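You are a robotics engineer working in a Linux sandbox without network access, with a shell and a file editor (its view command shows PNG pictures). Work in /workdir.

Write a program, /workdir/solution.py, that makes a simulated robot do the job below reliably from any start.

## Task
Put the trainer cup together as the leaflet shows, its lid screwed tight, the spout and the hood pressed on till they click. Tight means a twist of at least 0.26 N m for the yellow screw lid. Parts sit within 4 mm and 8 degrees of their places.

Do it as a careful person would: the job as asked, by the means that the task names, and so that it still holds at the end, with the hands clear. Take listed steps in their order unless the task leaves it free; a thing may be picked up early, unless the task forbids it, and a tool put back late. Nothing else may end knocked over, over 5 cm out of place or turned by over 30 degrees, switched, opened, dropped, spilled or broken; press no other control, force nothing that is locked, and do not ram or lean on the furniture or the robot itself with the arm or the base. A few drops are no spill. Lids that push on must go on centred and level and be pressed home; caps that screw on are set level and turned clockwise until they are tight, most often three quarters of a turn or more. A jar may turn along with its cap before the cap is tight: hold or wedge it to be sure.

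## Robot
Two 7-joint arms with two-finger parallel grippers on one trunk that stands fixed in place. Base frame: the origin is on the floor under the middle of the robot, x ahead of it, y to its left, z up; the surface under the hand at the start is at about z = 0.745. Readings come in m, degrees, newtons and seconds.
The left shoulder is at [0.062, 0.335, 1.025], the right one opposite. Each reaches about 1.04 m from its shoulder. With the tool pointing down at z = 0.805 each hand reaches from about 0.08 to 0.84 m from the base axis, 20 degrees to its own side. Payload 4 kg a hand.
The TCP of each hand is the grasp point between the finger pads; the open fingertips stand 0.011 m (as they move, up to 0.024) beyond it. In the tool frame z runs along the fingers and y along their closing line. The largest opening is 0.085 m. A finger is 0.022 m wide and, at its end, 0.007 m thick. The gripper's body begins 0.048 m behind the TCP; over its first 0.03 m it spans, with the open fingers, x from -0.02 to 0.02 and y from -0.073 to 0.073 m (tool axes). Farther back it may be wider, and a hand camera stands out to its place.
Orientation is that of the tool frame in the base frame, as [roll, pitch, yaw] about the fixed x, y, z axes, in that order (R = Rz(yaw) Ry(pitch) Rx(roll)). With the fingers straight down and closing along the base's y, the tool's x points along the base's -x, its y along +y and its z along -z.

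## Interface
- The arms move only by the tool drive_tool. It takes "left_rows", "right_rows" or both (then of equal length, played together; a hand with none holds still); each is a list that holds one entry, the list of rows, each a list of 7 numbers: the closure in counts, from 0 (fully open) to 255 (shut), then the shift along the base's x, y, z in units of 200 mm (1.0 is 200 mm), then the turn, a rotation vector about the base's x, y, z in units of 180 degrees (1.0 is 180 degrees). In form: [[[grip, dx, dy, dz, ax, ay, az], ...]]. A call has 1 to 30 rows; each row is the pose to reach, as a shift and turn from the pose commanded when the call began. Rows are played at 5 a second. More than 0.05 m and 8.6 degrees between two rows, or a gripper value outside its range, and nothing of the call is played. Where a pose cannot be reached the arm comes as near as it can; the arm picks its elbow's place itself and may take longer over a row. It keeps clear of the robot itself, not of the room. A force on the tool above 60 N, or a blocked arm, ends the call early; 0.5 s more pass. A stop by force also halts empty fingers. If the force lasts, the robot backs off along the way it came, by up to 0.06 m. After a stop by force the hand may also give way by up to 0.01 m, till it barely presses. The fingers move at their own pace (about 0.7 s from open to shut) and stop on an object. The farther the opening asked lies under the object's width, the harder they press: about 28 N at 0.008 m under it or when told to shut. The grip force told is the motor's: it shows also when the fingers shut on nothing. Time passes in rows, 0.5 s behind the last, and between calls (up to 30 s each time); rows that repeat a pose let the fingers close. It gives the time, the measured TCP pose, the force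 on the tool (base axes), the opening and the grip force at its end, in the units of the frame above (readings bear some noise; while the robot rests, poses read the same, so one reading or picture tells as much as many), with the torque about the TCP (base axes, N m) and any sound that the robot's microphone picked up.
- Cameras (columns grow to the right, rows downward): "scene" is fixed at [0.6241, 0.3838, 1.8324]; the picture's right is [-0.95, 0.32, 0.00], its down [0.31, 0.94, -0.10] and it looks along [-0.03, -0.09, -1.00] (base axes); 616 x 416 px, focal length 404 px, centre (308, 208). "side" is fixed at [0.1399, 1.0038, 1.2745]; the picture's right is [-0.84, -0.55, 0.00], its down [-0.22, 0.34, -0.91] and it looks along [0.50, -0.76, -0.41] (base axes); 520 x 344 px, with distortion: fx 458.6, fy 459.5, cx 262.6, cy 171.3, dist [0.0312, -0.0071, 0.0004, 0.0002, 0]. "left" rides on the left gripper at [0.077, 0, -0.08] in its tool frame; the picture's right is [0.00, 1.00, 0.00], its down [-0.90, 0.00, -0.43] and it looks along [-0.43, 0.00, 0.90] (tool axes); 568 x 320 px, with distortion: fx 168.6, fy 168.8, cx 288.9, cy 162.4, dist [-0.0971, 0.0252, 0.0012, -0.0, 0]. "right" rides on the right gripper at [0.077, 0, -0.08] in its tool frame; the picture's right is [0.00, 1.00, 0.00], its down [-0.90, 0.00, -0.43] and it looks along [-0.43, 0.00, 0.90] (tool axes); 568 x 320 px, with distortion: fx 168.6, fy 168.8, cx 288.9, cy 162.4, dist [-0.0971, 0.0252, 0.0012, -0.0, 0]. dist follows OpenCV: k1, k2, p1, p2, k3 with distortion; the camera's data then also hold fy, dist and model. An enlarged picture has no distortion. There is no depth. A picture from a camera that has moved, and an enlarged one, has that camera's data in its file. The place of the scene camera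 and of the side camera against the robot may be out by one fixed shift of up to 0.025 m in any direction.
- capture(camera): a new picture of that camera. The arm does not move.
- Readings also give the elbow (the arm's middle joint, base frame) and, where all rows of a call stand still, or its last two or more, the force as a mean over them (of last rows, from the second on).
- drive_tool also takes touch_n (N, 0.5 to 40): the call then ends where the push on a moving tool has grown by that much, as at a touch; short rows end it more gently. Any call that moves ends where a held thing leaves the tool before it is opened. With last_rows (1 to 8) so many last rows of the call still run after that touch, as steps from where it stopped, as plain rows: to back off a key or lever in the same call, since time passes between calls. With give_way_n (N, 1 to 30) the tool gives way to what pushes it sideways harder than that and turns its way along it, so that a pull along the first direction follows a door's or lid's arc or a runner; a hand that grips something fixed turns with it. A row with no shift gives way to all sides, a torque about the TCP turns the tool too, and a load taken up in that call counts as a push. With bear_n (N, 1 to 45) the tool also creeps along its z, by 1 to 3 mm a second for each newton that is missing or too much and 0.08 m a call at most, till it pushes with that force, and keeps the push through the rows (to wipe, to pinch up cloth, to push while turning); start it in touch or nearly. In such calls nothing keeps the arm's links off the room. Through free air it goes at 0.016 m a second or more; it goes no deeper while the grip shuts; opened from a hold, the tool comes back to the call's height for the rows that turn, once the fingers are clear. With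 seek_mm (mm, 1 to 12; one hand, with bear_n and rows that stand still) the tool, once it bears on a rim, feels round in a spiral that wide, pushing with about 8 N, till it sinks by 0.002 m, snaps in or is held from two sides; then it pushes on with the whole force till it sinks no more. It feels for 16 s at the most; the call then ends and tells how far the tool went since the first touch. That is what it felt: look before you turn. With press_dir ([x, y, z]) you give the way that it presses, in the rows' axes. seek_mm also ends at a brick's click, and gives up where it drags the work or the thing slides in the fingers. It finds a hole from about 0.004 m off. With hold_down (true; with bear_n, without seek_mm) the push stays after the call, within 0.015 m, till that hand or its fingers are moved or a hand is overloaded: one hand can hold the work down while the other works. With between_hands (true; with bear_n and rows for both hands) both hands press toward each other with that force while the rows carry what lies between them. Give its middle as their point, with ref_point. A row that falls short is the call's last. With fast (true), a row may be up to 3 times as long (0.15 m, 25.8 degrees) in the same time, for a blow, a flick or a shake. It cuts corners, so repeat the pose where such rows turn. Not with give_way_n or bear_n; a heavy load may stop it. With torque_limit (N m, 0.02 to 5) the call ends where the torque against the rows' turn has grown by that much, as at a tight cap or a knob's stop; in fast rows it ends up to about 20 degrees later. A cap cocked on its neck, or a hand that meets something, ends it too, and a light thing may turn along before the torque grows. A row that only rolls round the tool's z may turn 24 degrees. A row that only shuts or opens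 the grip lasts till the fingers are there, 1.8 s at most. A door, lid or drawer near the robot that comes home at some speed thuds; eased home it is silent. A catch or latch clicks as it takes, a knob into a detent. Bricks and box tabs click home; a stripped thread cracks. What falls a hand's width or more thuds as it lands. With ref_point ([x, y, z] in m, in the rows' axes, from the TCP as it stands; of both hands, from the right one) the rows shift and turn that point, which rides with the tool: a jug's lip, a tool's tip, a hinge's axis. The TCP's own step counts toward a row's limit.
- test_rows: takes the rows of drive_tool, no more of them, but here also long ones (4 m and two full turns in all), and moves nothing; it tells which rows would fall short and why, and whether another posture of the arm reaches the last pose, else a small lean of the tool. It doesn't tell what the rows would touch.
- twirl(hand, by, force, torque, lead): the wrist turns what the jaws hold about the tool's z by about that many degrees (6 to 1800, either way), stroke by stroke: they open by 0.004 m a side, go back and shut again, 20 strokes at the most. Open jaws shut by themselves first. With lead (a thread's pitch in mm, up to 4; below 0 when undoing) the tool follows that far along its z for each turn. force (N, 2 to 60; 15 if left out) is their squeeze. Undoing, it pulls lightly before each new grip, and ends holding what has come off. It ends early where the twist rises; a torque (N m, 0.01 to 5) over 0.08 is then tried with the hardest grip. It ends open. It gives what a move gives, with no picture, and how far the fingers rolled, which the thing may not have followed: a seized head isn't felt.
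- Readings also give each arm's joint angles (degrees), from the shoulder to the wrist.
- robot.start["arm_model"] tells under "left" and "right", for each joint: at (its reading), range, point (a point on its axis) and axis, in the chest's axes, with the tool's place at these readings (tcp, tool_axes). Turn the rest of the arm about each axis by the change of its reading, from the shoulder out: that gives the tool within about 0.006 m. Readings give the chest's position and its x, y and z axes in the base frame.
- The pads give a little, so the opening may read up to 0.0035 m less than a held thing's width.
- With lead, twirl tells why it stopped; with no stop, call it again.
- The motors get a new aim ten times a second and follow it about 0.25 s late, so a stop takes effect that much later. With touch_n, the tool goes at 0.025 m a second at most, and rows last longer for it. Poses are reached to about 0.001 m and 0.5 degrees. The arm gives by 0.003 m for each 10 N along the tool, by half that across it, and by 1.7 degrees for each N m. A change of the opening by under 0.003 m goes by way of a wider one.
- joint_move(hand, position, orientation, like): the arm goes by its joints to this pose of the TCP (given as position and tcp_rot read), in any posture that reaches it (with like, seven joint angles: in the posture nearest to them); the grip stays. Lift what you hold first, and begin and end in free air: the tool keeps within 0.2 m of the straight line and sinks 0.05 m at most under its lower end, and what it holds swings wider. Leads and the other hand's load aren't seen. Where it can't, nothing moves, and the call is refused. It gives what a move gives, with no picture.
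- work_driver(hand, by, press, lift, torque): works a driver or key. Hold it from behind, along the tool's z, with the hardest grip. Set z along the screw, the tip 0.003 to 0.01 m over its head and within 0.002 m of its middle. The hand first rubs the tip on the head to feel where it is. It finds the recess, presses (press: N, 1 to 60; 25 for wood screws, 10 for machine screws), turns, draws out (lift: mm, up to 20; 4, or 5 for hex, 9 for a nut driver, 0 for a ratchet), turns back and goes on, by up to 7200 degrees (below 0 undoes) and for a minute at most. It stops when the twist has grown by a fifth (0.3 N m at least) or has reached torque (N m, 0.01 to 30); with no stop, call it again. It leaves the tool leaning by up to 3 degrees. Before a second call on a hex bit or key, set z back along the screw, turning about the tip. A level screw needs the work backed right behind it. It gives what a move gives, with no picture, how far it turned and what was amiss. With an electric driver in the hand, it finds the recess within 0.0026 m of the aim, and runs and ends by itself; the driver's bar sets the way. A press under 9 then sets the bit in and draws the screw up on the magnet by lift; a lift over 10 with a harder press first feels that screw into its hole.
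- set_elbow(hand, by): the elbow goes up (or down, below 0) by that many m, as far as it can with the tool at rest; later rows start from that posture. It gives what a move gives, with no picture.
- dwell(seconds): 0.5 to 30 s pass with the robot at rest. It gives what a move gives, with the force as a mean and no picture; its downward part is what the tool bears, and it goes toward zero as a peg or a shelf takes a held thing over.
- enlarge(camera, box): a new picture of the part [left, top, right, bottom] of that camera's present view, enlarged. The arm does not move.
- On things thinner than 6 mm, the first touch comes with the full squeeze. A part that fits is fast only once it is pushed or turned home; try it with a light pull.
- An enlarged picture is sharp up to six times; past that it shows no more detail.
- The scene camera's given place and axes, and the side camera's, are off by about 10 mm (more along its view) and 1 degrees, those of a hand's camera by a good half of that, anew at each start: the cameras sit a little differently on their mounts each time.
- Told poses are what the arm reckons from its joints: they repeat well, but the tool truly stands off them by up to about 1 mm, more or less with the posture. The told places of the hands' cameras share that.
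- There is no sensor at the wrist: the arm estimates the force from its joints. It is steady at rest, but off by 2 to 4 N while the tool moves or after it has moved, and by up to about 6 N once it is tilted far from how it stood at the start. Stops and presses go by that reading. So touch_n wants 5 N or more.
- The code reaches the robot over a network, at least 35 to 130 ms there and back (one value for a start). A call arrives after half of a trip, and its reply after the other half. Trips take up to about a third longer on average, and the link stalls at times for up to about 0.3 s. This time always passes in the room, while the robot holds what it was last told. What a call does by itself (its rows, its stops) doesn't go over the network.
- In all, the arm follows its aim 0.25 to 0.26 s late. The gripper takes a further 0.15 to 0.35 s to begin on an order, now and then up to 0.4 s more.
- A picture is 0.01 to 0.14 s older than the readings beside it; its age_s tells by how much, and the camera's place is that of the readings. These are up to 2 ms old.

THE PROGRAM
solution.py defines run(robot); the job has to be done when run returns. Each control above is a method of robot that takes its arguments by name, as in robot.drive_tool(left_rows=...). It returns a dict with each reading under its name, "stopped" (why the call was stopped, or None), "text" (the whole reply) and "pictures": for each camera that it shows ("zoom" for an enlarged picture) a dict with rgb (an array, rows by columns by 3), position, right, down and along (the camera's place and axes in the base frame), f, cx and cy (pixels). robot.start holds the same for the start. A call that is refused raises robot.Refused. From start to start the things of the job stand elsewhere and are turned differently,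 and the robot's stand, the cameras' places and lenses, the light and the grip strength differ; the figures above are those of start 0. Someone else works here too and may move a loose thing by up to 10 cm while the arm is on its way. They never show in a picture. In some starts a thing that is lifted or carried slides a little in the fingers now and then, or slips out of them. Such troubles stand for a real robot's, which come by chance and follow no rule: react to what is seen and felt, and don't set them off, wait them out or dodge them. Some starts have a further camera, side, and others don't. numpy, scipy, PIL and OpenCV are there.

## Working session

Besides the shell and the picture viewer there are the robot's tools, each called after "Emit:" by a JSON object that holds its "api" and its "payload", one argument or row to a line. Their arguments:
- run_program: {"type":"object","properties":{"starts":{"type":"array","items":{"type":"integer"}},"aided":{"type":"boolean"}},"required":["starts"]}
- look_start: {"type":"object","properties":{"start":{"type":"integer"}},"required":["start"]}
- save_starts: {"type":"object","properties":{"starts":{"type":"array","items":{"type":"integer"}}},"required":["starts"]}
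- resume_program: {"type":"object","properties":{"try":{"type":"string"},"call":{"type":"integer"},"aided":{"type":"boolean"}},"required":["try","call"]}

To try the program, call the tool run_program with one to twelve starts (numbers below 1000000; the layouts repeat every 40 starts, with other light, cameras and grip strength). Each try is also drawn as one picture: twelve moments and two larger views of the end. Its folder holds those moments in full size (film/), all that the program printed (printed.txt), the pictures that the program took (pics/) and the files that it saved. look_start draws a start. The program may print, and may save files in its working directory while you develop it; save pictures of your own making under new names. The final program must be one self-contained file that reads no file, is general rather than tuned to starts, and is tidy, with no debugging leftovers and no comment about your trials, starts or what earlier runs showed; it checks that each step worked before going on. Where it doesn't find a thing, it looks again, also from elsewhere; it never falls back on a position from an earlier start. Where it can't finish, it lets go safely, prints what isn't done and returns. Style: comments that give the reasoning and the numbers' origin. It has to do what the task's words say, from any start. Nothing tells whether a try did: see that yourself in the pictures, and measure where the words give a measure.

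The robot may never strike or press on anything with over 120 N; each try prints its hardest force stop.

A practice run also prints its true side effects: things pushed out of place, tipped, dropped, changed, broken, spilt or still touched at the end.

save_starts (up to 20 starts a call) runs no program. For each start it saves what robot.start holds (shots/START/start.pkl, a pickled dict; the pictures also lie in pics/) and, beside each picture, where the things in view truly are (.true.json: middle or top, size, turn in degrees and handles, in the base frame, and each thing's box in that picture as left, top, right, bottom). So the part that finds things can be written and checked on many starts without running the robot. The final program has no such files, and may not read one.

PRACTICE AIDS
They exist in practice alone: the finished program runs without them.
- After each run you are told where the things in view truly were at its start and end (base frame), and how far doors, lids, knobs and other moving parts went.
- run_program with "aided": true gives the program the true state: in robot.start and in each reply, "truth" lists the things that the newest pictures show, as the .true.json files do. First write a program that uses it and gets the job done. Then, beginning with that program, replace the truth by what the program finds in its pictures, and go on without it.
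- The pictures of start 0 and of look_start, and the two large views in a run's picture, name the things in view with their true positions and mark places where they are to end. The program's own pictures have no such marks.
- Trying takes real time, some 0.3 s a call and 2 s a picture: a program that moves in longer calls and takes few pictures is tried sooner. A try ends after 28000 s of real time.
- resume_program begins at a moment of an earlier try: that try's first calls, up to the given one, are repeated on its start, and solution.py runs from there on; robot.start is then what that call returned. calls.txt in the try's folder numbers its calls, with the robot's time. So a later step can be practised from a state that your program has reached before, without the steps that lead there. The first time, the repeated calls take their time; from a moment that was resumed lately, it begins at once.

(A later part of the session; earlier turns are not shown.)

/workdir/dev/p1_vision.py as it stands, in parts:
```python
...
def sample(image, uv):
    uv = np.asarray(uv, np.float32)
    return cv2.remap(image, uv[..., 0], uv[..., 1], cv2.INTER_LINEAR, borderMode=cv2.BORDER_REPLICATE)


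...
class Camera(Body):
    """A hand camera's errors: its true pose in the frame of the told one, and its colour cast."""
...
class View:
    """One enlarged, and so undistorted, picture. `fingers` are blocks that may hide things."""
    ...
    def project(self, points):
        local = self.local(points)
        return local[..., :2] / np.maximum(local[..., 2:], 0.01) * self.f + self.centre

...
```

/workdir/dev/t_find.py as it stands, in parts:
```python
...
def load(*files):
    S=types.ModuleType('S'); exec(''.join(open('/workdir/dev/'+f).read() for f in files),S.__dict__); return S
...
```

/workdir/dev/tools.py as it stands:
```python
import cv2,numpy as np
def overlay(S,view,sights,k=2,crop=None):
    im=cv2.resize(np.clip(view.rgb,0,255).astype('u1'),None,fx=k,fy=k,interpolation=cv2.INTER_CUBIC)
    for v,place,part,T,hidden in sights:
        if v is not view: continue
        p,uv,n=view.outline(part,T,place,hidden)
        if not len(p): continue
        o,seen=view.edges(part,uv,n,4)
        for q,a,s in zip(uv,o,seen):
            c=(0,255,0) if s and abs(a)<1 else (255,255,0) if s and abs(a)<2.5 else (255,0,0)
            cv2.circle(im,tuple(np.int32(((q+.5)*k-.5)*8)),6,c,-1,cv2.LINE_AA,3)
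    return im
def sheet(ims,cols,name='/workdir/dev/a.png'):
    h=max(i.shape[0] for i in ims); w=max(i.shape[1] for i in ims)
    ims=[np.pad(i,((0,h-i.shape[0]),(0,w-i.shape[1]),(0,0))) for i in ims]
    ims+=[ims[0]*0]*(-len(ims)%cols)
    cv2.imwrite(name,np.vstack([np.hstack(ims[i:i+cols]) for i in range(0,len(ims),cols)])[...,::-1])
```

```bash
cd /workdir && cat dev/p4_job.py
```

```text
# ---------------------------------------------------------------- the job

# Places and bearings of the left camera that take in the table from 0.39 m above it. The last
# one looks across the front strip, and its other bearing shows up the camera's mounting error.
SURVEY = [((0.64, 0.55), 30), ((0.64, 0.32), 0), ((0.64, 0.10), -30), ((0.46, 0.06), -90)]
# The right hand waits beyond the table's things, or stands by, nearly level, with its elbow out.
PARKED = pose((0.30, -0.35, 1.0), tool_axes(30))
STANDBY = pose((0.36, 0.03, 1.0), tool_axes(90, 80))
ELBOW_OUT = [-25, 85, -55, 130, 50, -25, 55]
MATE = {RING: CUP, BASKET: CUP, STRAW: BASKET, SEAL: BASKET, LID: CUP, SPOUT: LID, HOOD: LID}
THREAD = 6 * MM                     # the lid rests this far above its seat before it is turned
PITCH = 4 * MM
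TIGHT = 0.26                        # N m, from the task
PLAY = 14 * MM                      # how much wider than a part the fingers stand round it


def grip_pose(part, bearing, tilt=0):
    """The TCP's pose with the part's axis 8 mm inside the pads, their lowest edge at part.tips."""
    T = part.place()
    axes = turn(-righting(T)) @ tool_axes(bearing, tilt)
    height = part.tips + 8 * MM * np.cos(np.radians(tilt)) + 9 * MM * abs(np.sin(np.radians(tilt)))
    return pose(carry(T, UP * height) - axes[:, 2] * (fingertip(part.width) - 8 * MM), axes)


class Job:
    def __init__(self, robot):
        self.left, self.right = Arm(robot, "left"), Arm(robot, "right")
        self.left.other, self.right.other = self.right, self.left
        self.fixtures = []          # columns that are not parts: the straw's peg
        self.watching = False       # whether the right hand is beside the cup
        self.origin = None          # where the part in the left hand was taken from
        self.views = []             # the last survey

    # ------------------------------------------------------------ getting about

    def columns(self, without=None):
        return self.fixtures + [column(carry(part.place(), piece)) for part in PARTS for piece in part.pieces
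                                if part.known and part is not without and part.carrier is not self.left]

    def right_columns(self):
        """The right hand, from its fingers to its wrist, while it is low over the table."""
        sizes = [(0, 0.05, 0.03), (0.08, 0.08, 0.12), (0.16, 0.055, 0.09), (0.24, 0.05, 0.06), (0.32, 0.06, 0.08)]
        places = [carry(self.right.goal, -back * UP) for back, _, _ in sizes]
        return [[x, y, radius, z + above] for (x, y, z), (_, radius, above) in zip(places, sizes) if self.watching]

    def travel(self, target, rest=2):
        """Empty, the left hand keeps above any loose part; a load it carries low, in case it slips."""
        loaded = any(part.carrier is self.left for part in PARTS)
        floor = TABLE + (RIM if loaded else 0.10)
        self.left.travel(target, self.columns() + self.right_columns(), floor, rest)

    def park_right(self):
        if self.watching:
            self.right.travel(STANDBY, self.columns(), TABLE, rest=0)
            self.watching = False
            self.swing_right(PARKED, self.parked_joints)

    def swing_right(self, T, like):
        angles = Rotation.from_matrix(T[:3, :3]).as_euler("xyz", degrees=True)
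        reply = self.right.call("joint_move", hand="right", position=T[:3, 3].tolist(), orientation=angles.tolist(), like=like)
        self.right.aim(self.right.pose)
        if reply["stopped"]:
            raise Trouble(f"the right arm was {reply['stopped']}")

    def hold_pose(self, back=0.0):
        """The right hand round the cup, its fingers midway up the gaps inside the handles."""
        across = 90 + (wrap(heading(RING.place()[:3, 0]), 180) if RING.carrier is CUP else 0)
        axes = tool_axes(across, 80)    # 10 degrees down keeps the wrist off the table
        return pose(CUP.position() + UP * 63 * MM - axes[:, 2] * (6 * MM + back), axes)

    def watch(self):
        """Brings the right camera to where it sees the whole cup from the side."""
        if not self.watching:
            self.swing_right(STANDBY, ELBOW_OUT)
            self.watching = True
        target = self.hold_pose(back=0.10)
        if distance(target[:3, 3], self.right.position()) > 0.01:
            self.right.set_fingers(CUP.radius * 2 + 10 * MM, wait=False)
            self.right.travel(target, self.columns(), TABLE, rest=3)

    # ------------------------------------------------------------ finding things

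    def survey(self, places):
        views = []
        for (x, y), bearing in places:
            axes = tool_axes(bearing, 8)
            self.travel(pose((x, y, TABLE + 0.39) - axes @ self.left.mount[:3, 3], axes), rest=3)
            views.append(self.left.look())
        return views

    def calibrate(self, sightings):
        """Parts on a table of known height, seen from several sides, tell how the camera sits."""
        parts = dict.fromkeys(part for _, part in sightings)
        for part in parts:
            part.pose[2, 3] = TABLE + (0 if part is CUP else TRAY / 2)
        unknown = {part: spread((15, 15, 0.3)) if part is CUP else table_spread(part) for part in parts}
        fit(sightings, {self.left.camera: spread(5, 0.5), **unknown})

    def explore(self):
        self.right.travel(PARKED, [], TABLE + 0.2, rest=0)
        self.parked_joints = self.right.reading("joint angles")
        self.views = self.survey(SURVEY)
        self.left.camera.balance(self.views)
        found = [part for part in PARTS if part is not STRAW and locate(part, self.views)]
        self.sightings = [sighting for part in found for sighting in in_sight(self.views, part)]
        if len(found) < 3:
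            raise Trouble("the parts are not on the table")
        self.calibrate(self.sightings)
        for part in PARTS:
            if not part.known and not locate(part, self.views):
                self.search(part)
        self.fixtures.append([*STRAW.position()[:2], 4 * MM, TABLE + 0.04])

    def search(self, part):
        """Looks for a part from above its last place, and then over the whole table."""
        x, y = part.position()[:2]
        nearby = [((x + 0.12, y + 0.03), 15), ((x + 0.06, y - 0.08), -45)] if part.known else []
        wider = [((0.70, 0.70), 45), ((0.42, 0.50), 90), ((0.72, 0.32), 0), ((0.70, -0.08), -40), ((0.40, -0.05), -90)]
        part.put(part.place())
        for places in (nearby, SURVEY, wider):
            if places and locate(part, self.survey(places)):
                return
        raise Trouble(f"the {part.name} is nowhere to be seen")

    def measure(self, part, reaches=(8, 4, 2, 1)):
        """A close look at a part that stands free. False if it is not where it was."""
        before = part.pose
        view = self.left.look(part.middle(), np.hypot(part.radius, part.height / 2) + 8 * MM)
        limits = table_spread(part) if part.carrier is None else spread(3, 5)
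        if fit([(view, part)], {part: limits}, reaches)[0] > 0.5:
            return True
        part.pose = before
        return False

    def glance(self, around):
        """A wide look for things near a place that someone has moved. Returns the view."""
        view = self.left.look()
        for part in PARTS:
            if part.carrier is None and part is not STRAW and part not in self.done and distance(part.position(), around) < 0.25:
                before = part.pose
                if locate(part, [view], near=before[:3, 3]) and distance(part.position(), before[:3, 3]) < 0.01:
                    part.pose = before
        return view

    # ------------------------------------------------------------ picking up

    def rims(self, view, around):
        """Columns along the trays' rims near a place: where the wood ends at something pale."""
        grid = level_grid(around[:2] - 0.06, around[:2] + 0.06, 2 * MM, TABLE + RIM * 0.7)
        coloured = np.any([view.mask(part) for part in PARTS if part is not STRAW], 0)
        pale = ~view.wood() & ~grown(coloured, 3) & (view.rgb.min(-1) > 0.25 * np.median(view.rgb))
        pale = cv2.morphologyEx(np.uint8(view.at(pale, grid) > 0.5), cv2.MORPH_OPEN, np.ones((3, 3)))
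        wood = cv2.morphologyEx(np.uint8(view.at(view.wood(), grid) > 0.5), cv2.MORPH_OPEN, np.ones((3, 3)))
        return [[x, y, 1.5 * MM, TABLE + RIM] for x, y, _ in grid[(pale > 0) & grown(wood, 3)][::2]]

    def plan_grip(self, part, extra=(), blocked=()):
        """The grip with the most room round the hand; tilted only as far as the reach demands."""
        columns = self.columns(without=part) + list(extra)
        if part is RING:
            columns += [column(carry(part.place(), piece)) for piece in part.pieces[1:]]
        if part is STRAW:
            columns = columns[len(self.fixtures):]
        columns = [c for c in columns if distance(c, part.position()) < 0.25]
        points, outward = hand_points(part.width + PLAY), heading(part.position() - self.left.shoulder)
        best = (-np.inf, None)
        for tilt in (0, 10, 20, 30, 40, 50):
            for bearing in outward + np.arange(-120, 121, 10):
                grip = grip_pose(part, bearing, tilt)
                if self.left.reaches(grip, moved(grip, UP * 0.09)):
                    room = np.maximum(*gaps(carry(grip, points), columns)).min(initial=0.012)
                    failed = sum(abs(wrap(bearing - b, 180)) < 35 for b in blocked)
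                    score = room / MM - 0.2 * tilt - 0.02 * abs(bearing - outward) - 15 * failed
                    best = max(best, (score, grip), key=lambda choice: choice[0])
        if best[1] is None:
            raise Trouble(f"the {part.name} is out of reach")
        return best[1]

    def pick(self, part):
        left, blocked = self.left, []
        for _ in range(6):
            if any(distance(c, part.position()) < c[2] + 0.07 for c in self.right_columns()) and part.carrier is None:
                self.park_right()
            above = moved(self.plan_grip(part), UP * 0.09)
            left.set_fingers(part.width + PLAY, wait=False)
            self.travel(above)
            before = part.position()
            view = self.glance(before)
            left.aim(left.pose)
            if distance(part.position(), before) > 0.02:
                continue
            if not self.measure(part):
                self.search(part)
                continue
            rims = self.rims(view, part.position()) if part.tips < RIM else []
            grip = self.plan_grip(part, rims, blocked)
            if abs(wrap(bearing_of(grip) - bearing_of(above))) > 25:
                self.travel(moved(grip, UP * 0.09), rest=0)
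            left.move(moved(grip, UP * 0.07), moved(grip, UP * (part.height - part.tips + 8 * MM)), step=0.03)
            if left.drive(grip, step=5 * MM, rest=2, touch_n=6):
                blocked.append(bearing_of(grip))
            elif self.close_on(part):
                return
            left.move(moved(left.goal, UP * 0.06), step=0.025)
        raise Trouble(f"the {part.name} could not be picked up")

    def close_on(self, part):
        """A last look, since the part may have been moved; then the fingers shut and lift it."""
        left = self.left
        if not self.measure(part, (6, 3, 1.5, 1)):
            return False
        axis = carry(inverse(left.pose), carry(part.place(), part.pivot))
        wanted = carry(inverse(grip_pose(part, bearing_of(left.pose), self.tilt(part))), carry(part.place(), part.pivot))
        error = left.pose[:3, :3] @ (axis - wanted) * (1, 1, 0)
        if np.linalg.norm(error) > 7 * MM:
            return False
        if np.linalg.norm(error) > 1.2 * MM:
            left.drive(moved(left.goal, error), step=5 * MM, rest=1, touch_n=6)
        left.set_fingers(part.width - 10 * MM)      # 8 mm under the width is the full squeeze
        if not left.holds(part):
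            left.set_fingers(part.width + PLAY)
            return False
        self.origin = part.place()
        part.put(part.place(), left)
        part.pose = moved(part.pose, (0, -carry(part.pose, part.pivot)[1], 0))      # the pads centre it
        left.move(moved(left.goal, UP * (0.05 if part is STRAW else 0.02)), step=0.012)
        return True

    def tilt(self, part):
        """The angle between the left hand's fingers and the part's axis."""
        axis = self.left.pose[:3, :3].T @ part.place()[:3, 2]
        return np.degrees(np.arctan2(axis[0], -axis[2]))

    # ------------------------------------------------------------ putting down

    def upright(self, part, foot, bearing):
        """The left hand's pose, with that bearing, that stands the held part upright on `foot`."""
        T = moved(self.left.pose, vector=righting(part.place()))
        T = moved(T, vector=UP * (bearing - bearing_of(T)))
        return moved(T, foot - carry(T, part.pose[:3, 3]))

    def choose_bearing(self, part, foot):
        """The fingers should close about along y, which the camera at the side judges worst."""
        bearings = np.arange(-165, 150, 15)
        if part is RING:    # its handles go along x, square to the bear
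            level = moved(self.left.pose, vector=righting(part.place()))
            bearing = bearing_of(level) - heading(level[:3, :3] @ part.pose[:3, 0])
            bearings = wrap(bearing + np.array([0, 180]) + 10) - 10
        cost = [np.linalg.norm(self.left.shortfall(self.upright(part, foot, b))) / MM * 20
                + abs(wrap(b, 180)) + abs(b) / 6 for b in bearings]
        return bearings[np.argmin(cost)]

    def release(self, part, carrier=None):
        self.left.set_fingers(part.width + PLAY)
        part.put(part.place(), carrier)

    def stand(self, part, foot):
        """Stands the held part on the table."""
        left, bearing = self.left, self.choose_bearing(part, foot)
        self.travel(self.upright(part, foot + UP * 0.03, bearing))
        view = left.look(part.middle(), np.hypot(part.radius, part.height / 2) + 8 * MM)
        fit([(view, part)], {part: self.held_spread(part)})
        left.move(self.upright(part, foot + UP * 0.015, bearing))
        left.drive(self.upright(part, foot - UP * 0.01, bearing), step=4 * MM, touch_n=6)
        self.release(part)
        part.put(pose([*part.position()[:2], foot[2]]))

    def held_spread(self, part):
        """The pads fix a part along their closing line; across it, it may slide and swing."""
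        return spread((4, 0.4, 4), (1.5 if part in (SEAL, RING) else 0.6, 6, 6 if part is RING else 0))

    # ------------------------------------------------------------ the cup

    def choose_site(self):
        """Bare wood near the robot, with room for the right hand to come in from the right."""
        grid = level_grid((0.10, -0.05), (0.65, 0.50), 4 * MM, TABLE)
        wood = np.any([view.at(view.wood(), grid) > 0.5 for view in self.views], 0)
        wood = cv2.morphologyEx(np.uint8(wood), cv2.MORPH_CLOSE, np.ones((3, 3)))
        room = cv2.distanceTransform(np.pad(wood, 1), cv2.DIST_L2, 5)[1:-1, 1:-1] * 4 * MM
        for x, y, radius, _ in self.columns(without=CUP):
            room = np.minimum(room, np.hypot(grid[..., 0] - x, np.minimum(grid[..., 1] - y, 0)) - radius)
        x, y = grid[..., 0], grid[..., 1]
        score = np.minimum(room, 0.12) - 0.1 * np.abs(y - 0.21)
        score[(x < 0.275) | (x > 0.48) | (y < 0.15) | (y > 0.28)] = -1      # where both arms work well
        best = np.unravel_index(score.argmax(), score.shape)
        if room[best] < 0.045:
            raise Trouble("there is no free place for the cup")
        return grid[best]

    def over_cup(self, bearing, rest=2):
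        target = pose(CUP.position() + UP * (self.top() + 0.045), tool_axes(bearing))
        self.travel(target, rest)

    def top(self):
        return max((carry(part.place(), part.points)[:, 2].max() for part in PARTS if part is CUP or part.carrier is CUP)) - TABLE

    def bear_angle(self):
        """Degrees from the -y side of the cup to its bear label, or None if that is not in view."""
        view = self.right.look(CUP.middle(), 0.07)
        fit([(view, CUP)], {CUP: spread((2, 1, 0))})
        angle, height = np.meshgrid(np.radians(np.arange(-70, 71)), np.arange(15, 62) * MM)
        surface = np.dstack([CUP.radius * np.sin(angle), -CUP.radius * np.cos(angle), height]) + CUP.position()
        brown = view.at(view.chroma()[..., 0] > 0.05, surface) > 0.5
        return np.degrees(angle[brown].mean()) if brown.mean() > 0.015 else None

    def set_up_cup(self):
        left, right = self.left, self.right
        self.pick(CUP)
        self.stand(CUP, self.choose_site())
        self.done.append(CUP)
        sightings = [sighting for sighting in self.sightings if sighting[1] is not CUP]
        for bearing in (-100, 80):
            self.over_cup(bearing, rest=3)
            sightings.append((left.look(CUP.middle(), 0.07), CUP))
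        self.calibrate(sightings)
        self.watch()
        right.camera.balance([right.look()])
        if fit([(right.look(CUP.middle(), 0.075), CUP)], {right.camera: spread(5, 0.5)}, (12, 6, 3, 1.5, 1))[0] < 0.5:
            raise Trouble("the right camera does not see the cup")
        # The leaflet has the handles square to the bear, and the right hand needs them along x.
        for _ in range(7):
            angle = self.bear_angle()
            if angle is not None and abs(angle) < 2.5:
                return
            angle = 130 if angle is None else angle
            grip = grip_pose(CUP, angle / 2 - 10)
            if left.pose[2, 3] > grip[2, 3] + 0.01:
                self.over_cup(bearing_of(grip), rest=0)
                left.drive(grip, step=0.012, rest=1)
            else:
                left.roll(bearing_of(grip) - left.bearing)
            left.set_fingers(CUP.width - 10 * MM)
            left.roll(-angle, pace=15, rest=1)
            left.set_fingers(CUP.width + PLAY)
        raise Trouble("the cup's bear label was not found")

    # ------------------------------------------------------------ joining a part to the cup

    def compare(self, part, limits):
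        """Fits the part and the cup in both cameras at once, so that the cameras' errors cancel."""
        cameras = [self.left.camera, self.right.camera]
        mounts = [camera.pose for camera in cameras]
        stack = [p for p in PARTS if p is not part and p is not STRAW and (p is CUP or p.carrier is CUP)]
        foot = part.position()
        low, high = TABLE + 0.045, min(foot[2] + part.height, foot[2] + 0.06) + 0.01
        views = [self.right.look(np.append(foot[:2], (low + high) / 2), max((high - low) / 2, 0.045)),
                 self.left.look((part.middle() * 2 + CUP.middle()) / 3, max(part.radius + 0.025, 0.055))]
        unknown = {part: limits, CUP: spread((3, 3, 0)), **{camera: spread(0.4, 0.15) for camera in cameras}}
        shares = fit([(view, p) for p in [part] + stack for view in views], unknown)
        for camera, mount in zip(cameras, mounts):
            camera.pose = mount
        return max(shares[:2]) > 0.5

    def seat(self, part):
        """Where the part's foot comes to rest when it is put on."""
        return np.append(MATE[part].position()[:2], TABLE + part.seat + (THREAD if part is LID else 0))

    def offer(self, part, nudge):
        """Lines the held part up above its seat and lowers it. True if it went all the way."""
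        left = self.left
        lift = UP * (self.top() + 0.008 + TABLE - self.seat(part)[2] - (0.048 if part is RING else 0))
        bearing = self.choose_bearing(part, self.seat(part))
        self.travel(self.upright(part, self.seat(part) + lift, bearing), rest=3)
        self.watch()
        for _ in range(4):
            if not self.compare(part, self.held_spread(part)):
                raise Trouble(f"the {part.name} is not in the fingers as it should be")
            left.aim(left.pose)
            if part is RING:
                bearing -= wrap(heading(part.place()[:3, 0]), 180)
            off, tilt = distance(part.position(), self.seat(part)), lean(part.place())
            left.move(self.upright(part, self.seat(part) + lift + nudge, bearing), step=0.01, rest=2)
            if off < 2 * MM and tilt < 2:
                break
        home = self.upright(part, self.seat(part) + nudge, bearing)
        left.sounds.clear()
        left.drive(moved(home, -UP * 4 * MM), step=5 * MM, touch_n=6)
        return left.pose[2, 3] - home[2, 3] < (4 if part in (SPOUT, HOOD) else 2) * MM

    def press(self, part):
        """Presses harder and harder, till the part clicks."""
        left = self.left
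        for force in (12, 20, 28):
            if not left.sounds:
                left.drive(left.goal, rest=4, bear_n=force)
        left.drive(left.pose)
        return bool(left.sounds)

    def sits(self, part, height):
        """Whether the part, let go, is in its place: well within the task's 4 mm and 8 degrees."""
        self.over_cup(self.left.bearing)
        seen = self.compare(part, spread((2, 1.2, 3), (2, 3, 6 if part is RING else 0)))
        askew = abs(wrap(heading(part.place()[:3, 0]), 180)) if part is RING else 0
        return (seen and distance(part.position(), MATE[part].position()) < 3 * MM
                and abs(part.position()[2] - TABLE - height) < 1.5 * MM and lean(part.place()) < 4 and askew < 5)

    def join(self, part):
        if part.carrier is not self.left:
            self.pick(part)
        for nudge in (0, 1.2, -1.2, 2.4, -2.4):     # along y, which the cameras judge worst
            if self.offer(part, np.array([0, nudge * MM, 0])) and (part not in (SPOUT, HOOD) or self.press(part)):
                break
        else:
            raise Trouble(f"the {part.name} does not go on")
        self.release(part, CUP)
        if not self.sits(part, part.seat + (THREAD if part is LID else 0)):
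            raise Trouble(f"the {part.name} does not sit right")

    # ------------------------------------------------------------ screwing the lid on

    def twist(self):
        """The torque between the hands. One reading is 0.1 to 0.2 N m off, so it takes several."""
        readings = []
        for _ in range(3):
            self.left.call("dwell", seconds=0.5)
            readings.append(self.left.reading("torque")[2] - self.right.reading("torque")[2])
        return np.mean(readings) / 2

    def screw(self):
        left, right = self.left, self.right
        self.over_cup(135, rest=0)
        right.move(self.hold_pose(back=0.04), step=0.02)
        if right.drive(self.hold_pose(), step=5 * MM, rest=1, touch_n=8):
            raise Trouble("the right hand cannot get round the cup")
        right.set_fingers(0)
        left.move(grip_pose(LID, 135), step=0.015, rest=1)
        turned, force = 0, 8
        while turned < 1000:
            if left.bearing < -120:
                left.roll(135 - left.bearing, rest=1)
            level = left.pose[2, 3]
            left.set_fingers(0)
            start = left.bearing
            # The lid runs free for a turn and a half. The last of it goes slowly, because the
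            # hand stops a quarter of a second late.
            pace, most = (18, 480 - turned) if turned < 470 else (6, 300)
            stopped = left.roll(-min(start + 165, most), pace, bear_n=6, torque_limit=0.28)
            turned += start - left.bearing
            if stopped:
                left.roll(-8, pace=2, bear_n=force, torque_limit=0.8)
                loaded = self.twist()
            left.set_fingers(LID.width + PLAY - 2 * MM)
            if stopped:
                twist = loaded - self.twist()
                print(f"lid: {turned:.0f} degrees, {twist:.2f} N m")
                if twist > TIGHT + 0.05:
                    break
                force = min(force + 4, 16)
            left.aim(left.pose)
            left.move(moved(left.goal, UP * (level - PITCH * (start - left.bearing) / 360 - left.goal[2, 3])))
        else:
            raise Trouble("the lid does not get tight")
        right.set_fingers(CUP.radius * 2 + 10 * MM)
        right.move(self.hold_pose(back=0.10), step=0.02, rest=2)
        LID.pose[2, 3] = LID.seat
        left.aim(left.pose)
        left.move(moved(left.goal, UP * 0.06))
        self.over_cup(0 if left.bearing > -100 else -165, rest=0)
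        if not self.sits(LID, LID.seat):
            raise Trouble("the lid is tight but not down on its seat")

    def assemble(self):
        self.done = []
        self.explore()
        self.set_up_cup()
        for part in PARTS[1:]:
            self.join(part)
            if part is LID:
                self.screw()
            self.done.append(part)


def run(robot):
    job = Job(robot)
    try:
        job.assemble()
        print("The trainer cup is together.")
    except (Trouble, robot.Refused) as trouble:
        print("Not done:", trouble)
```

```bash
cd /workdir && python3 -c "
import cv2,numpy as np
ims=[cv2.imread('runs/019_start41/fits/%03d.jpg'%i) for i in (20,21,22,24)]
print([i.shape for i in ims])
top=np.hstack(ims[:2]); 
w=max(top.shape[1],ims[2].shape[1])
pad=lambda i:cv2.copyMakeBorder(i,0,0,0,w-i.shape[1],0)
cv2.imwrite('/tmp/a.png',np.vstack([pad(top),pad(ims[2]),pad(ims[3])]))
"
```

```text
[(330, 568, 3), (330, 568, 3), (330, 1136, 3), (330, 1136, 3)]
```

View /tmp/a.png

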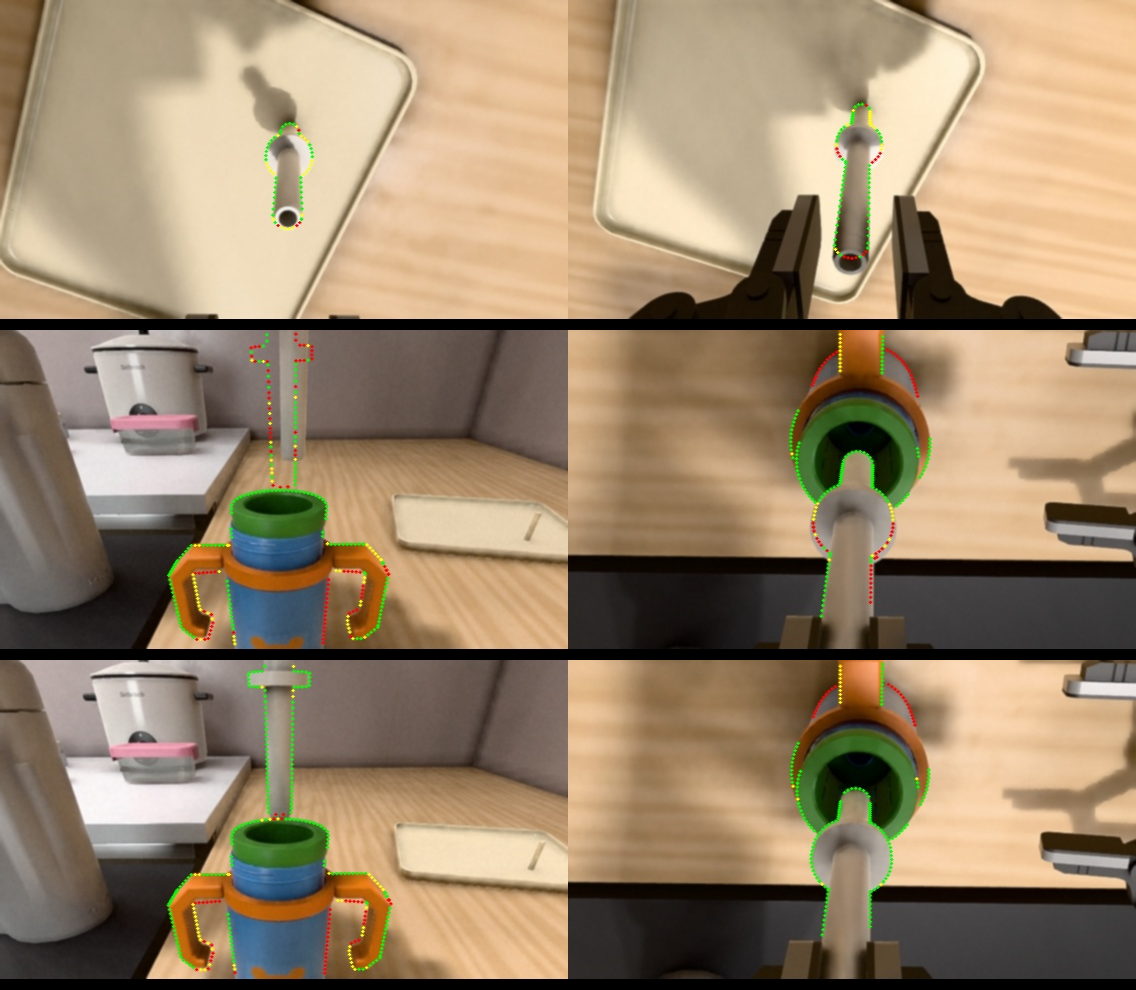

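```bash
cd /workdir && python3 - <<'E'
import pickle,numpy as np
F=pickle.load(open('runs/019_start41/views.pkl','rb'))
for f in F:
    t=f['truth'].get('white inner straw')
    if t and f['n']>85: print(f['n'],t['n'],t['centre'],t.get('size'),t['tilt'],(f['parts']['straw'][:3,3]*1000).round(1))
for k,t in F[-1]['truth'].items(): print(k,{a:b for a,b in t.items() if a not in('name','box')})
E
cat runs/019_start41/printed.txt; ls runs/019_start41 runs/019_start41/film
```

```text
86 86 [0.579, 0.424, 0.813] [0.024, 0.024, 0.129] 0 [580.1 426.5 751.1]
88 88 [0.579, 0.424, 0.813] [0.024, 0.024, 0.129] 0 [580.1 426.5 751.1]
89 89 [0.579, 0.424, 0.813] [0.024, 0.024, 0.129] 0 [580.1 426.5 751.1]
92 92 [0.579, 0.424, 0.813] [0.024, 0.024, 0.129] 0 [576.2 424.5 741.7]
97 97 [0.286, 0.209, 0.947] [0.024, 0.024, 0.129] 0 [281.6 209.1 870.9]
98 98 [0.286, 0.209, 0.947] [0.024, 0.024, 0.129] 0 [280.1 210.9 871. ]
100 100 [0.285, 0.21, 0.945] [0.024, 0.024, 0.129] 0 [281.5 209.  870.7]
101 101 [0.285, 0.21, 0.945] [0.024, 0.024, 0.129] 0 [280.  210.4 870.8]
103 103 [0.28, 0.21, 0.934] [0.024, 0.024, 0.129] 0 [280.8 210.3 870.7]
104 104 [0.28, 0.21, 0.934] [0.024, 0.024, 0.129] 0 [279.4 211.7 871. ]
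108 108 [0.279, 0.211, 0.932] [0.024, 0.024, 0.129] 0 [280.5 210.  870.9]
109 109 [0.279, 0.211, 0.932] [0.024, 0.024, 0.129] 0 [279.1 211.6 870.9]
111 111 [0.28, 0.21, 0.931] [0.024, 0.024, 0.129] 0 [280.1 209.2 869.9]
112 112 [0.28, 0.21, 0.931] [0.024, 0.024, 0.129] 0 [278.5 210.7 869.9]
116 116 [0.279, 0.21, 0.932] [0.024, 0.024, 0.129] 1 [280.5 209.7 870.7]
117 117 [0.279, 0.21, 0.932] [0.024, 0.024, 0.129] 1 [279.  211.  870.8]
121 121 [0.279, 0.212, 0.932] [0.024, 0.024, 0.129] 0 [280.2 210.4 870.7]
122 122 [0.279, 0.212, 0.932] [0.024, 0.024, 0.129] 0 [278.9 211.8 870.9]
124 124 [0.281, 0.211, 0.932] [0.024, 0.024, 0.129] 0 [281.8 210.2 870.7]
125 125 [0.281, 0.211, 0.932] [0.024, 0.024, 0.129] 0 [279.6 211.6 871. ]
127 127 [0.281, 0.211, 0.932] [0.024, 0.024, 0.129] 0 [282.  210.2 870.6]
128 128 [0.281, 0.211, 0.932] [0.024, 0.024, 0.129] 0 [279.9 211.6 870.9]
130 130 [0.281, 0.211, 0.931] [0.024, 0.024, 0.129] 0 [281.8 210.3 869.6]
131 131 [0.281, 0.211, 0.931] [0.024, 0.024, 0.129] 0 [280.2 211.7 869.8]
135 135 [0.279, 0.211, 0.932] [0.024, 0.024, 0.129] 0 [279.8 209.4 870.3]
136 136 [0.279, 0.211, 0.932] [0.024, 0.024, 0.129] 0 [278.3 211.  870.7]
138 138 [0.282, 0.207, 0.932] [0.024, 0.024, 0.129] 0 [282.8 205.4 870.3]
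139 139 [0.282, 0.207, 0.932] [0.024, 0.024, 0.129] 0 [281.1 207.  870.4]
141 141 [0.281, 0.207, 0.932] [0.024, 0.024, 0.129] 0 [282.  205.6 870.7]
142 142 [0.281, 0.207, 0.932] [0.024, 0.024, 0.129] 0 [280.2 207.  870.7]
144 144 [0.281, 0.207, 0.932] [0.024, 0.024, 0.129] 0 [281.6 204.6 870.6]
145 145 [0.281, 0.207, 0.932] [0.024, 0.024, 0.129] 0 [279.8 206.5 870.8]
blue trainer cup {'centre': [0.279, 0.209, 0.799], 'size': [0.058, 0.058, 0.108], 'yaw': -1.0, 'tilt': 0, 'foot_top_z': [0.745, 0.853], 'n': 145}
orange handle ring {'centre': [0.279, 0.21, 0.809], 'size': [0.12, 0.06, 0.056], 'yaw': 180.0, 'tilt': 0, 'foot_top_z': [0.781, 0.837], 'n': 145}
green fruit basket {'centre': [0.281, 0.21, 0.83], 'size': [0.048, 0.048, 0.063], 'yaw': -123.0, 'tilt': 0, 'foot_top_z': [0.799, 0.862], 'n': 145}
white inner straw {'centre': [0.281, 0.207, 0.932], 'size': [0.024, 0.024, 0.129], 'yaw': 68.0, 'tilt': 0, 'foot_top_z': [0.868, 0.997], 'n': 145}
pink seal ring {'centre': [0.43, 0.0, 0.753], 'size': [0.048, 0.048, 0.012], 'yaw': 15.0, 'tilt': 10, 'foot_top_z': [0.743, 0.764], 'n': 145}
yellow screw lid {'centre': [0.553, -0.116, 0.767], 'size': [0.059, 0.059, 0.044], 'yaw': 50.0, 'tilt': 0, 'foot_top_z': [0.745, 0.789], 'n': 145}
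teal spout {'centre': [0.417, 0.15, 0.763], 'size': [0.029, 0.028, 0.036], 'yaw': 75.0, 'tilt': 0, 'foot_top_z': [0.745, 0.781], 'n': 145}
purple hood {'centre': [0.606, -0.03, 0.772], 'size': [0.054, 0.054, 0.046], 'yaw': 90.0, 'tilt': 0, 'foot_top_z': [0.749, 0.795], 'n': 145}
cream tray {'centre': [0.545, 0.478, 0.764], 'size': [0.2, 0.22, 0.039], 'yaw': -103.0, 'tilt': 0, 'foot_top_z': [0.745, 0.784], 'n': 133}
trainer cup leaflet {'centre': [0.794, 0.23, 0.878], 'size': [0.42, 0.193, 0.265], 'yaw': -90.0, 'tilt': 0, 'foot_top_z': [0.745, 1.01], 'n': 95}
white tray {'centre': [0.561, 0.015, 0.751], 'size': [0.2, 0.22, 0.012], 'yaw': -90.0, 'tilt': 0, 'foot_top_z': [0.745, 0.757], 'n': 145}
Not done: the straw does not go on
real 274 cpu 9
runs/019_start41:
calls.txt
film
film.png
fits
pics
printed.txt
solution.py
trace.txt
views.pkl

runs/019_start41/film:
00_0s.png
01_16s.png
02_36s.png
03_52s.png
04_72s.png
05_83s.png
06_99s.png
07_111s.png
08_132s.png
09_152s.png
10_187s.png
11_201s.png
```

```bash
cd /workdir && cat dev/t_find.py | head -30; python3 - <<'E'
import pickle,numpy as np,cv2
F=pickle.load(open('runs/019_start41/views.pkl','rb'))
ims=[]
for f in F:
    if f['n'] in (100,103,108): 
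        z=f['zoom']; print(f['n'],z['f'],z['cx'],z['cy'],z['position'],z['along'])
        ims.append(cv2.resize(z['rgb'][:200,200:360],None,fx=3,fy=3,interpolation=cv2.INTER_CUBIC))
cv2.imwrite('/tmp/a.png',np.hstack(ims)[...,::-1])
E
```

```text
import sys,glob,pickle,time; sys.path.insert(0,'/workdir/dev')
import numpy as np
from tools import sheet
import types
def load(*files):
    S=types.ModuleType('S'); exec(''.join(open('/workdir/dev/'+f).read() for f in files),S.__dict__); return S
N={'cup':'blue trainer cup','handle ring':'orange handle ring','fruit basket':'green fruit basket','straw':'white inner straw','seal ring':'pink seal ring','screw lid':'yellow screw lid','spout':'teal spout','hood':'purple hood'}
np.set_printoptions(precision=1,suppress=True,linewidth=200)
if __name__=='__main__':
  for f in sorted(glob.glob('/workdir/runs/008_start*/log.pkl')):
    S=load('p1_vision.py','p2_find.py'); L=pickle.load(open(f,'rb')); t0=time.time()
    cam=S.Camera(); views=[S.View(e['zoom'],cam,[]) for e in L if e['tag'].startswith('survey')]; cam.balance(views)
    tr=L[0]['truth']
    ok=[p for p in S.PARTS if p is not S.STRAW and S.locate(p,views)]
    for p in ok: p.pose[2,3]=S.TABLE+.002
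    sights=[s for p in ok for s in S.in_sight(views,p)]
    sh=S.fit(sights,{cam:S.spread(5,.5),**{p:S.table_spread(p) for p in ok}})
    t1=time.time(); S.locate(S.STRAW,views)
    out=[]
    for p in S.PARTS:
        t=tr.get(N[p.name])
        if t is None: out.append('?'); continue
        out.append('%s'%((p.middle()-t['centre'])*1000).round().astype(int) if p.known else 'MISSING '+p.name)
    print(f[-15:-8],'%.1f %.1f'%(t1-t0,time.time()-t1),cam.pose[:3,3]*1000,S.turn_vector(cam.pose[:3,:3]),' '.join(out).replace('  ',' '),'minshare %.2f'%min(sh))
100 328.6 282.6 280.4 [0.2794 0.0408 0.916 ] [-8.000e-04  8.154e-01 -5.789e-01]
103 332.3 283.7 280.5 [0.2794 0.0408 0.916 ] [-8.000e-04  8.154e-01 -5.789e-01]
108 330.0 284.9 280.8 [0.2794 0.0408 0.9161] [-8.000e-04  8.154e-01 -5.789e-01]
```

View /tmp/a.png

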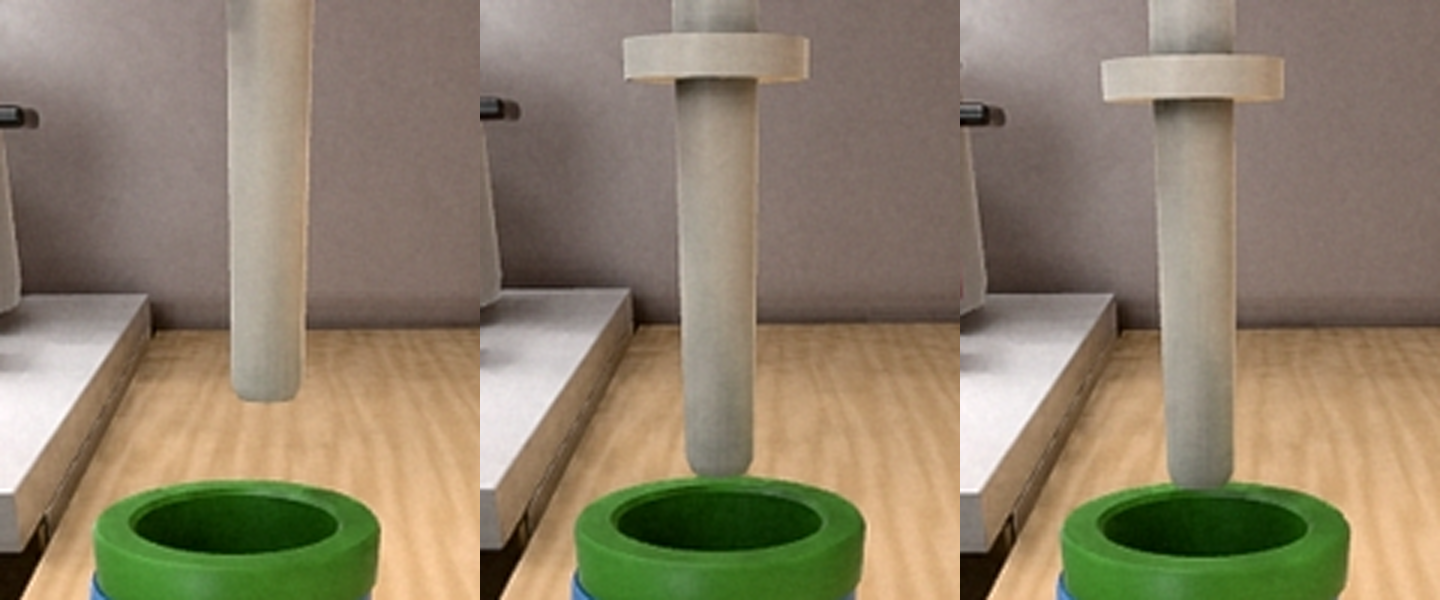

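```bash
cd /workdir && cat > dev/t_shape.py <<'E'
import sys; sys.path.insert(0,'/workdir/dev')
from t_find import *
import cv2
def views_of(run):
    return pickle.load(open('/workdir/runs/%s/views.pkl'%run,'rb'))
def mk(S,f,cams):
    z=f['zoom']; key='r' if z['position'][2]<.96 and z['along'][1]>.6 else 'l'
    if key not in cams: cams[key]=S.Camera()
    c=cams[key]; c.pose=f['mount']; c.cast=f['cast']
    return S.View(z,c,f['fingers'])
def rect(S,v,c,half,z0,z1,scale=6):
    """picture rectified to the plane y=c[1]"""
    x,z=np.meshgrid(np.arange(-half,half,1/scale)*1e-3,np.arange(z1,z0,-1/scale)*1e-3)
    P=np.dstack([x+c[0],np.full_like(x,c[1]),z+c[2]])
    im=np.clip(S.sample(v.rgb,v.project(P)),0,255).astype('u1')
    for h in range(int(np.ceil(z0/2))*2,int(z1),2):
        r=int((z1-h)*scale); cv2.line(im,(0,r),(18 if h%10==0 else 8,r),(255,0,0),1)
        if h%10==0: cv2.putText(im,str(h),(20,r+4),0,.4,(255,0,0))
    return im
if __name__=='__main__':
    S=load('p1_vision.py','p2_find.py'); F=views_of('019_start41'); cams={}; ims=[]
    for f in F:
        if f['n'] in (100,103,108,111,127):
            v=mk(S,f,cams); t=f['truth']['white inner straw']; c=np.array(t['centre'])-(0,0,.0645)
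            ims.append(rect(S,v,c,20,-20,70,7))
    cv2.imwrite('/tmp/a.png',np.hstack(ims)[...,::-1])
E
python3 dev/t_shape.py
```

```text
(no output)
```

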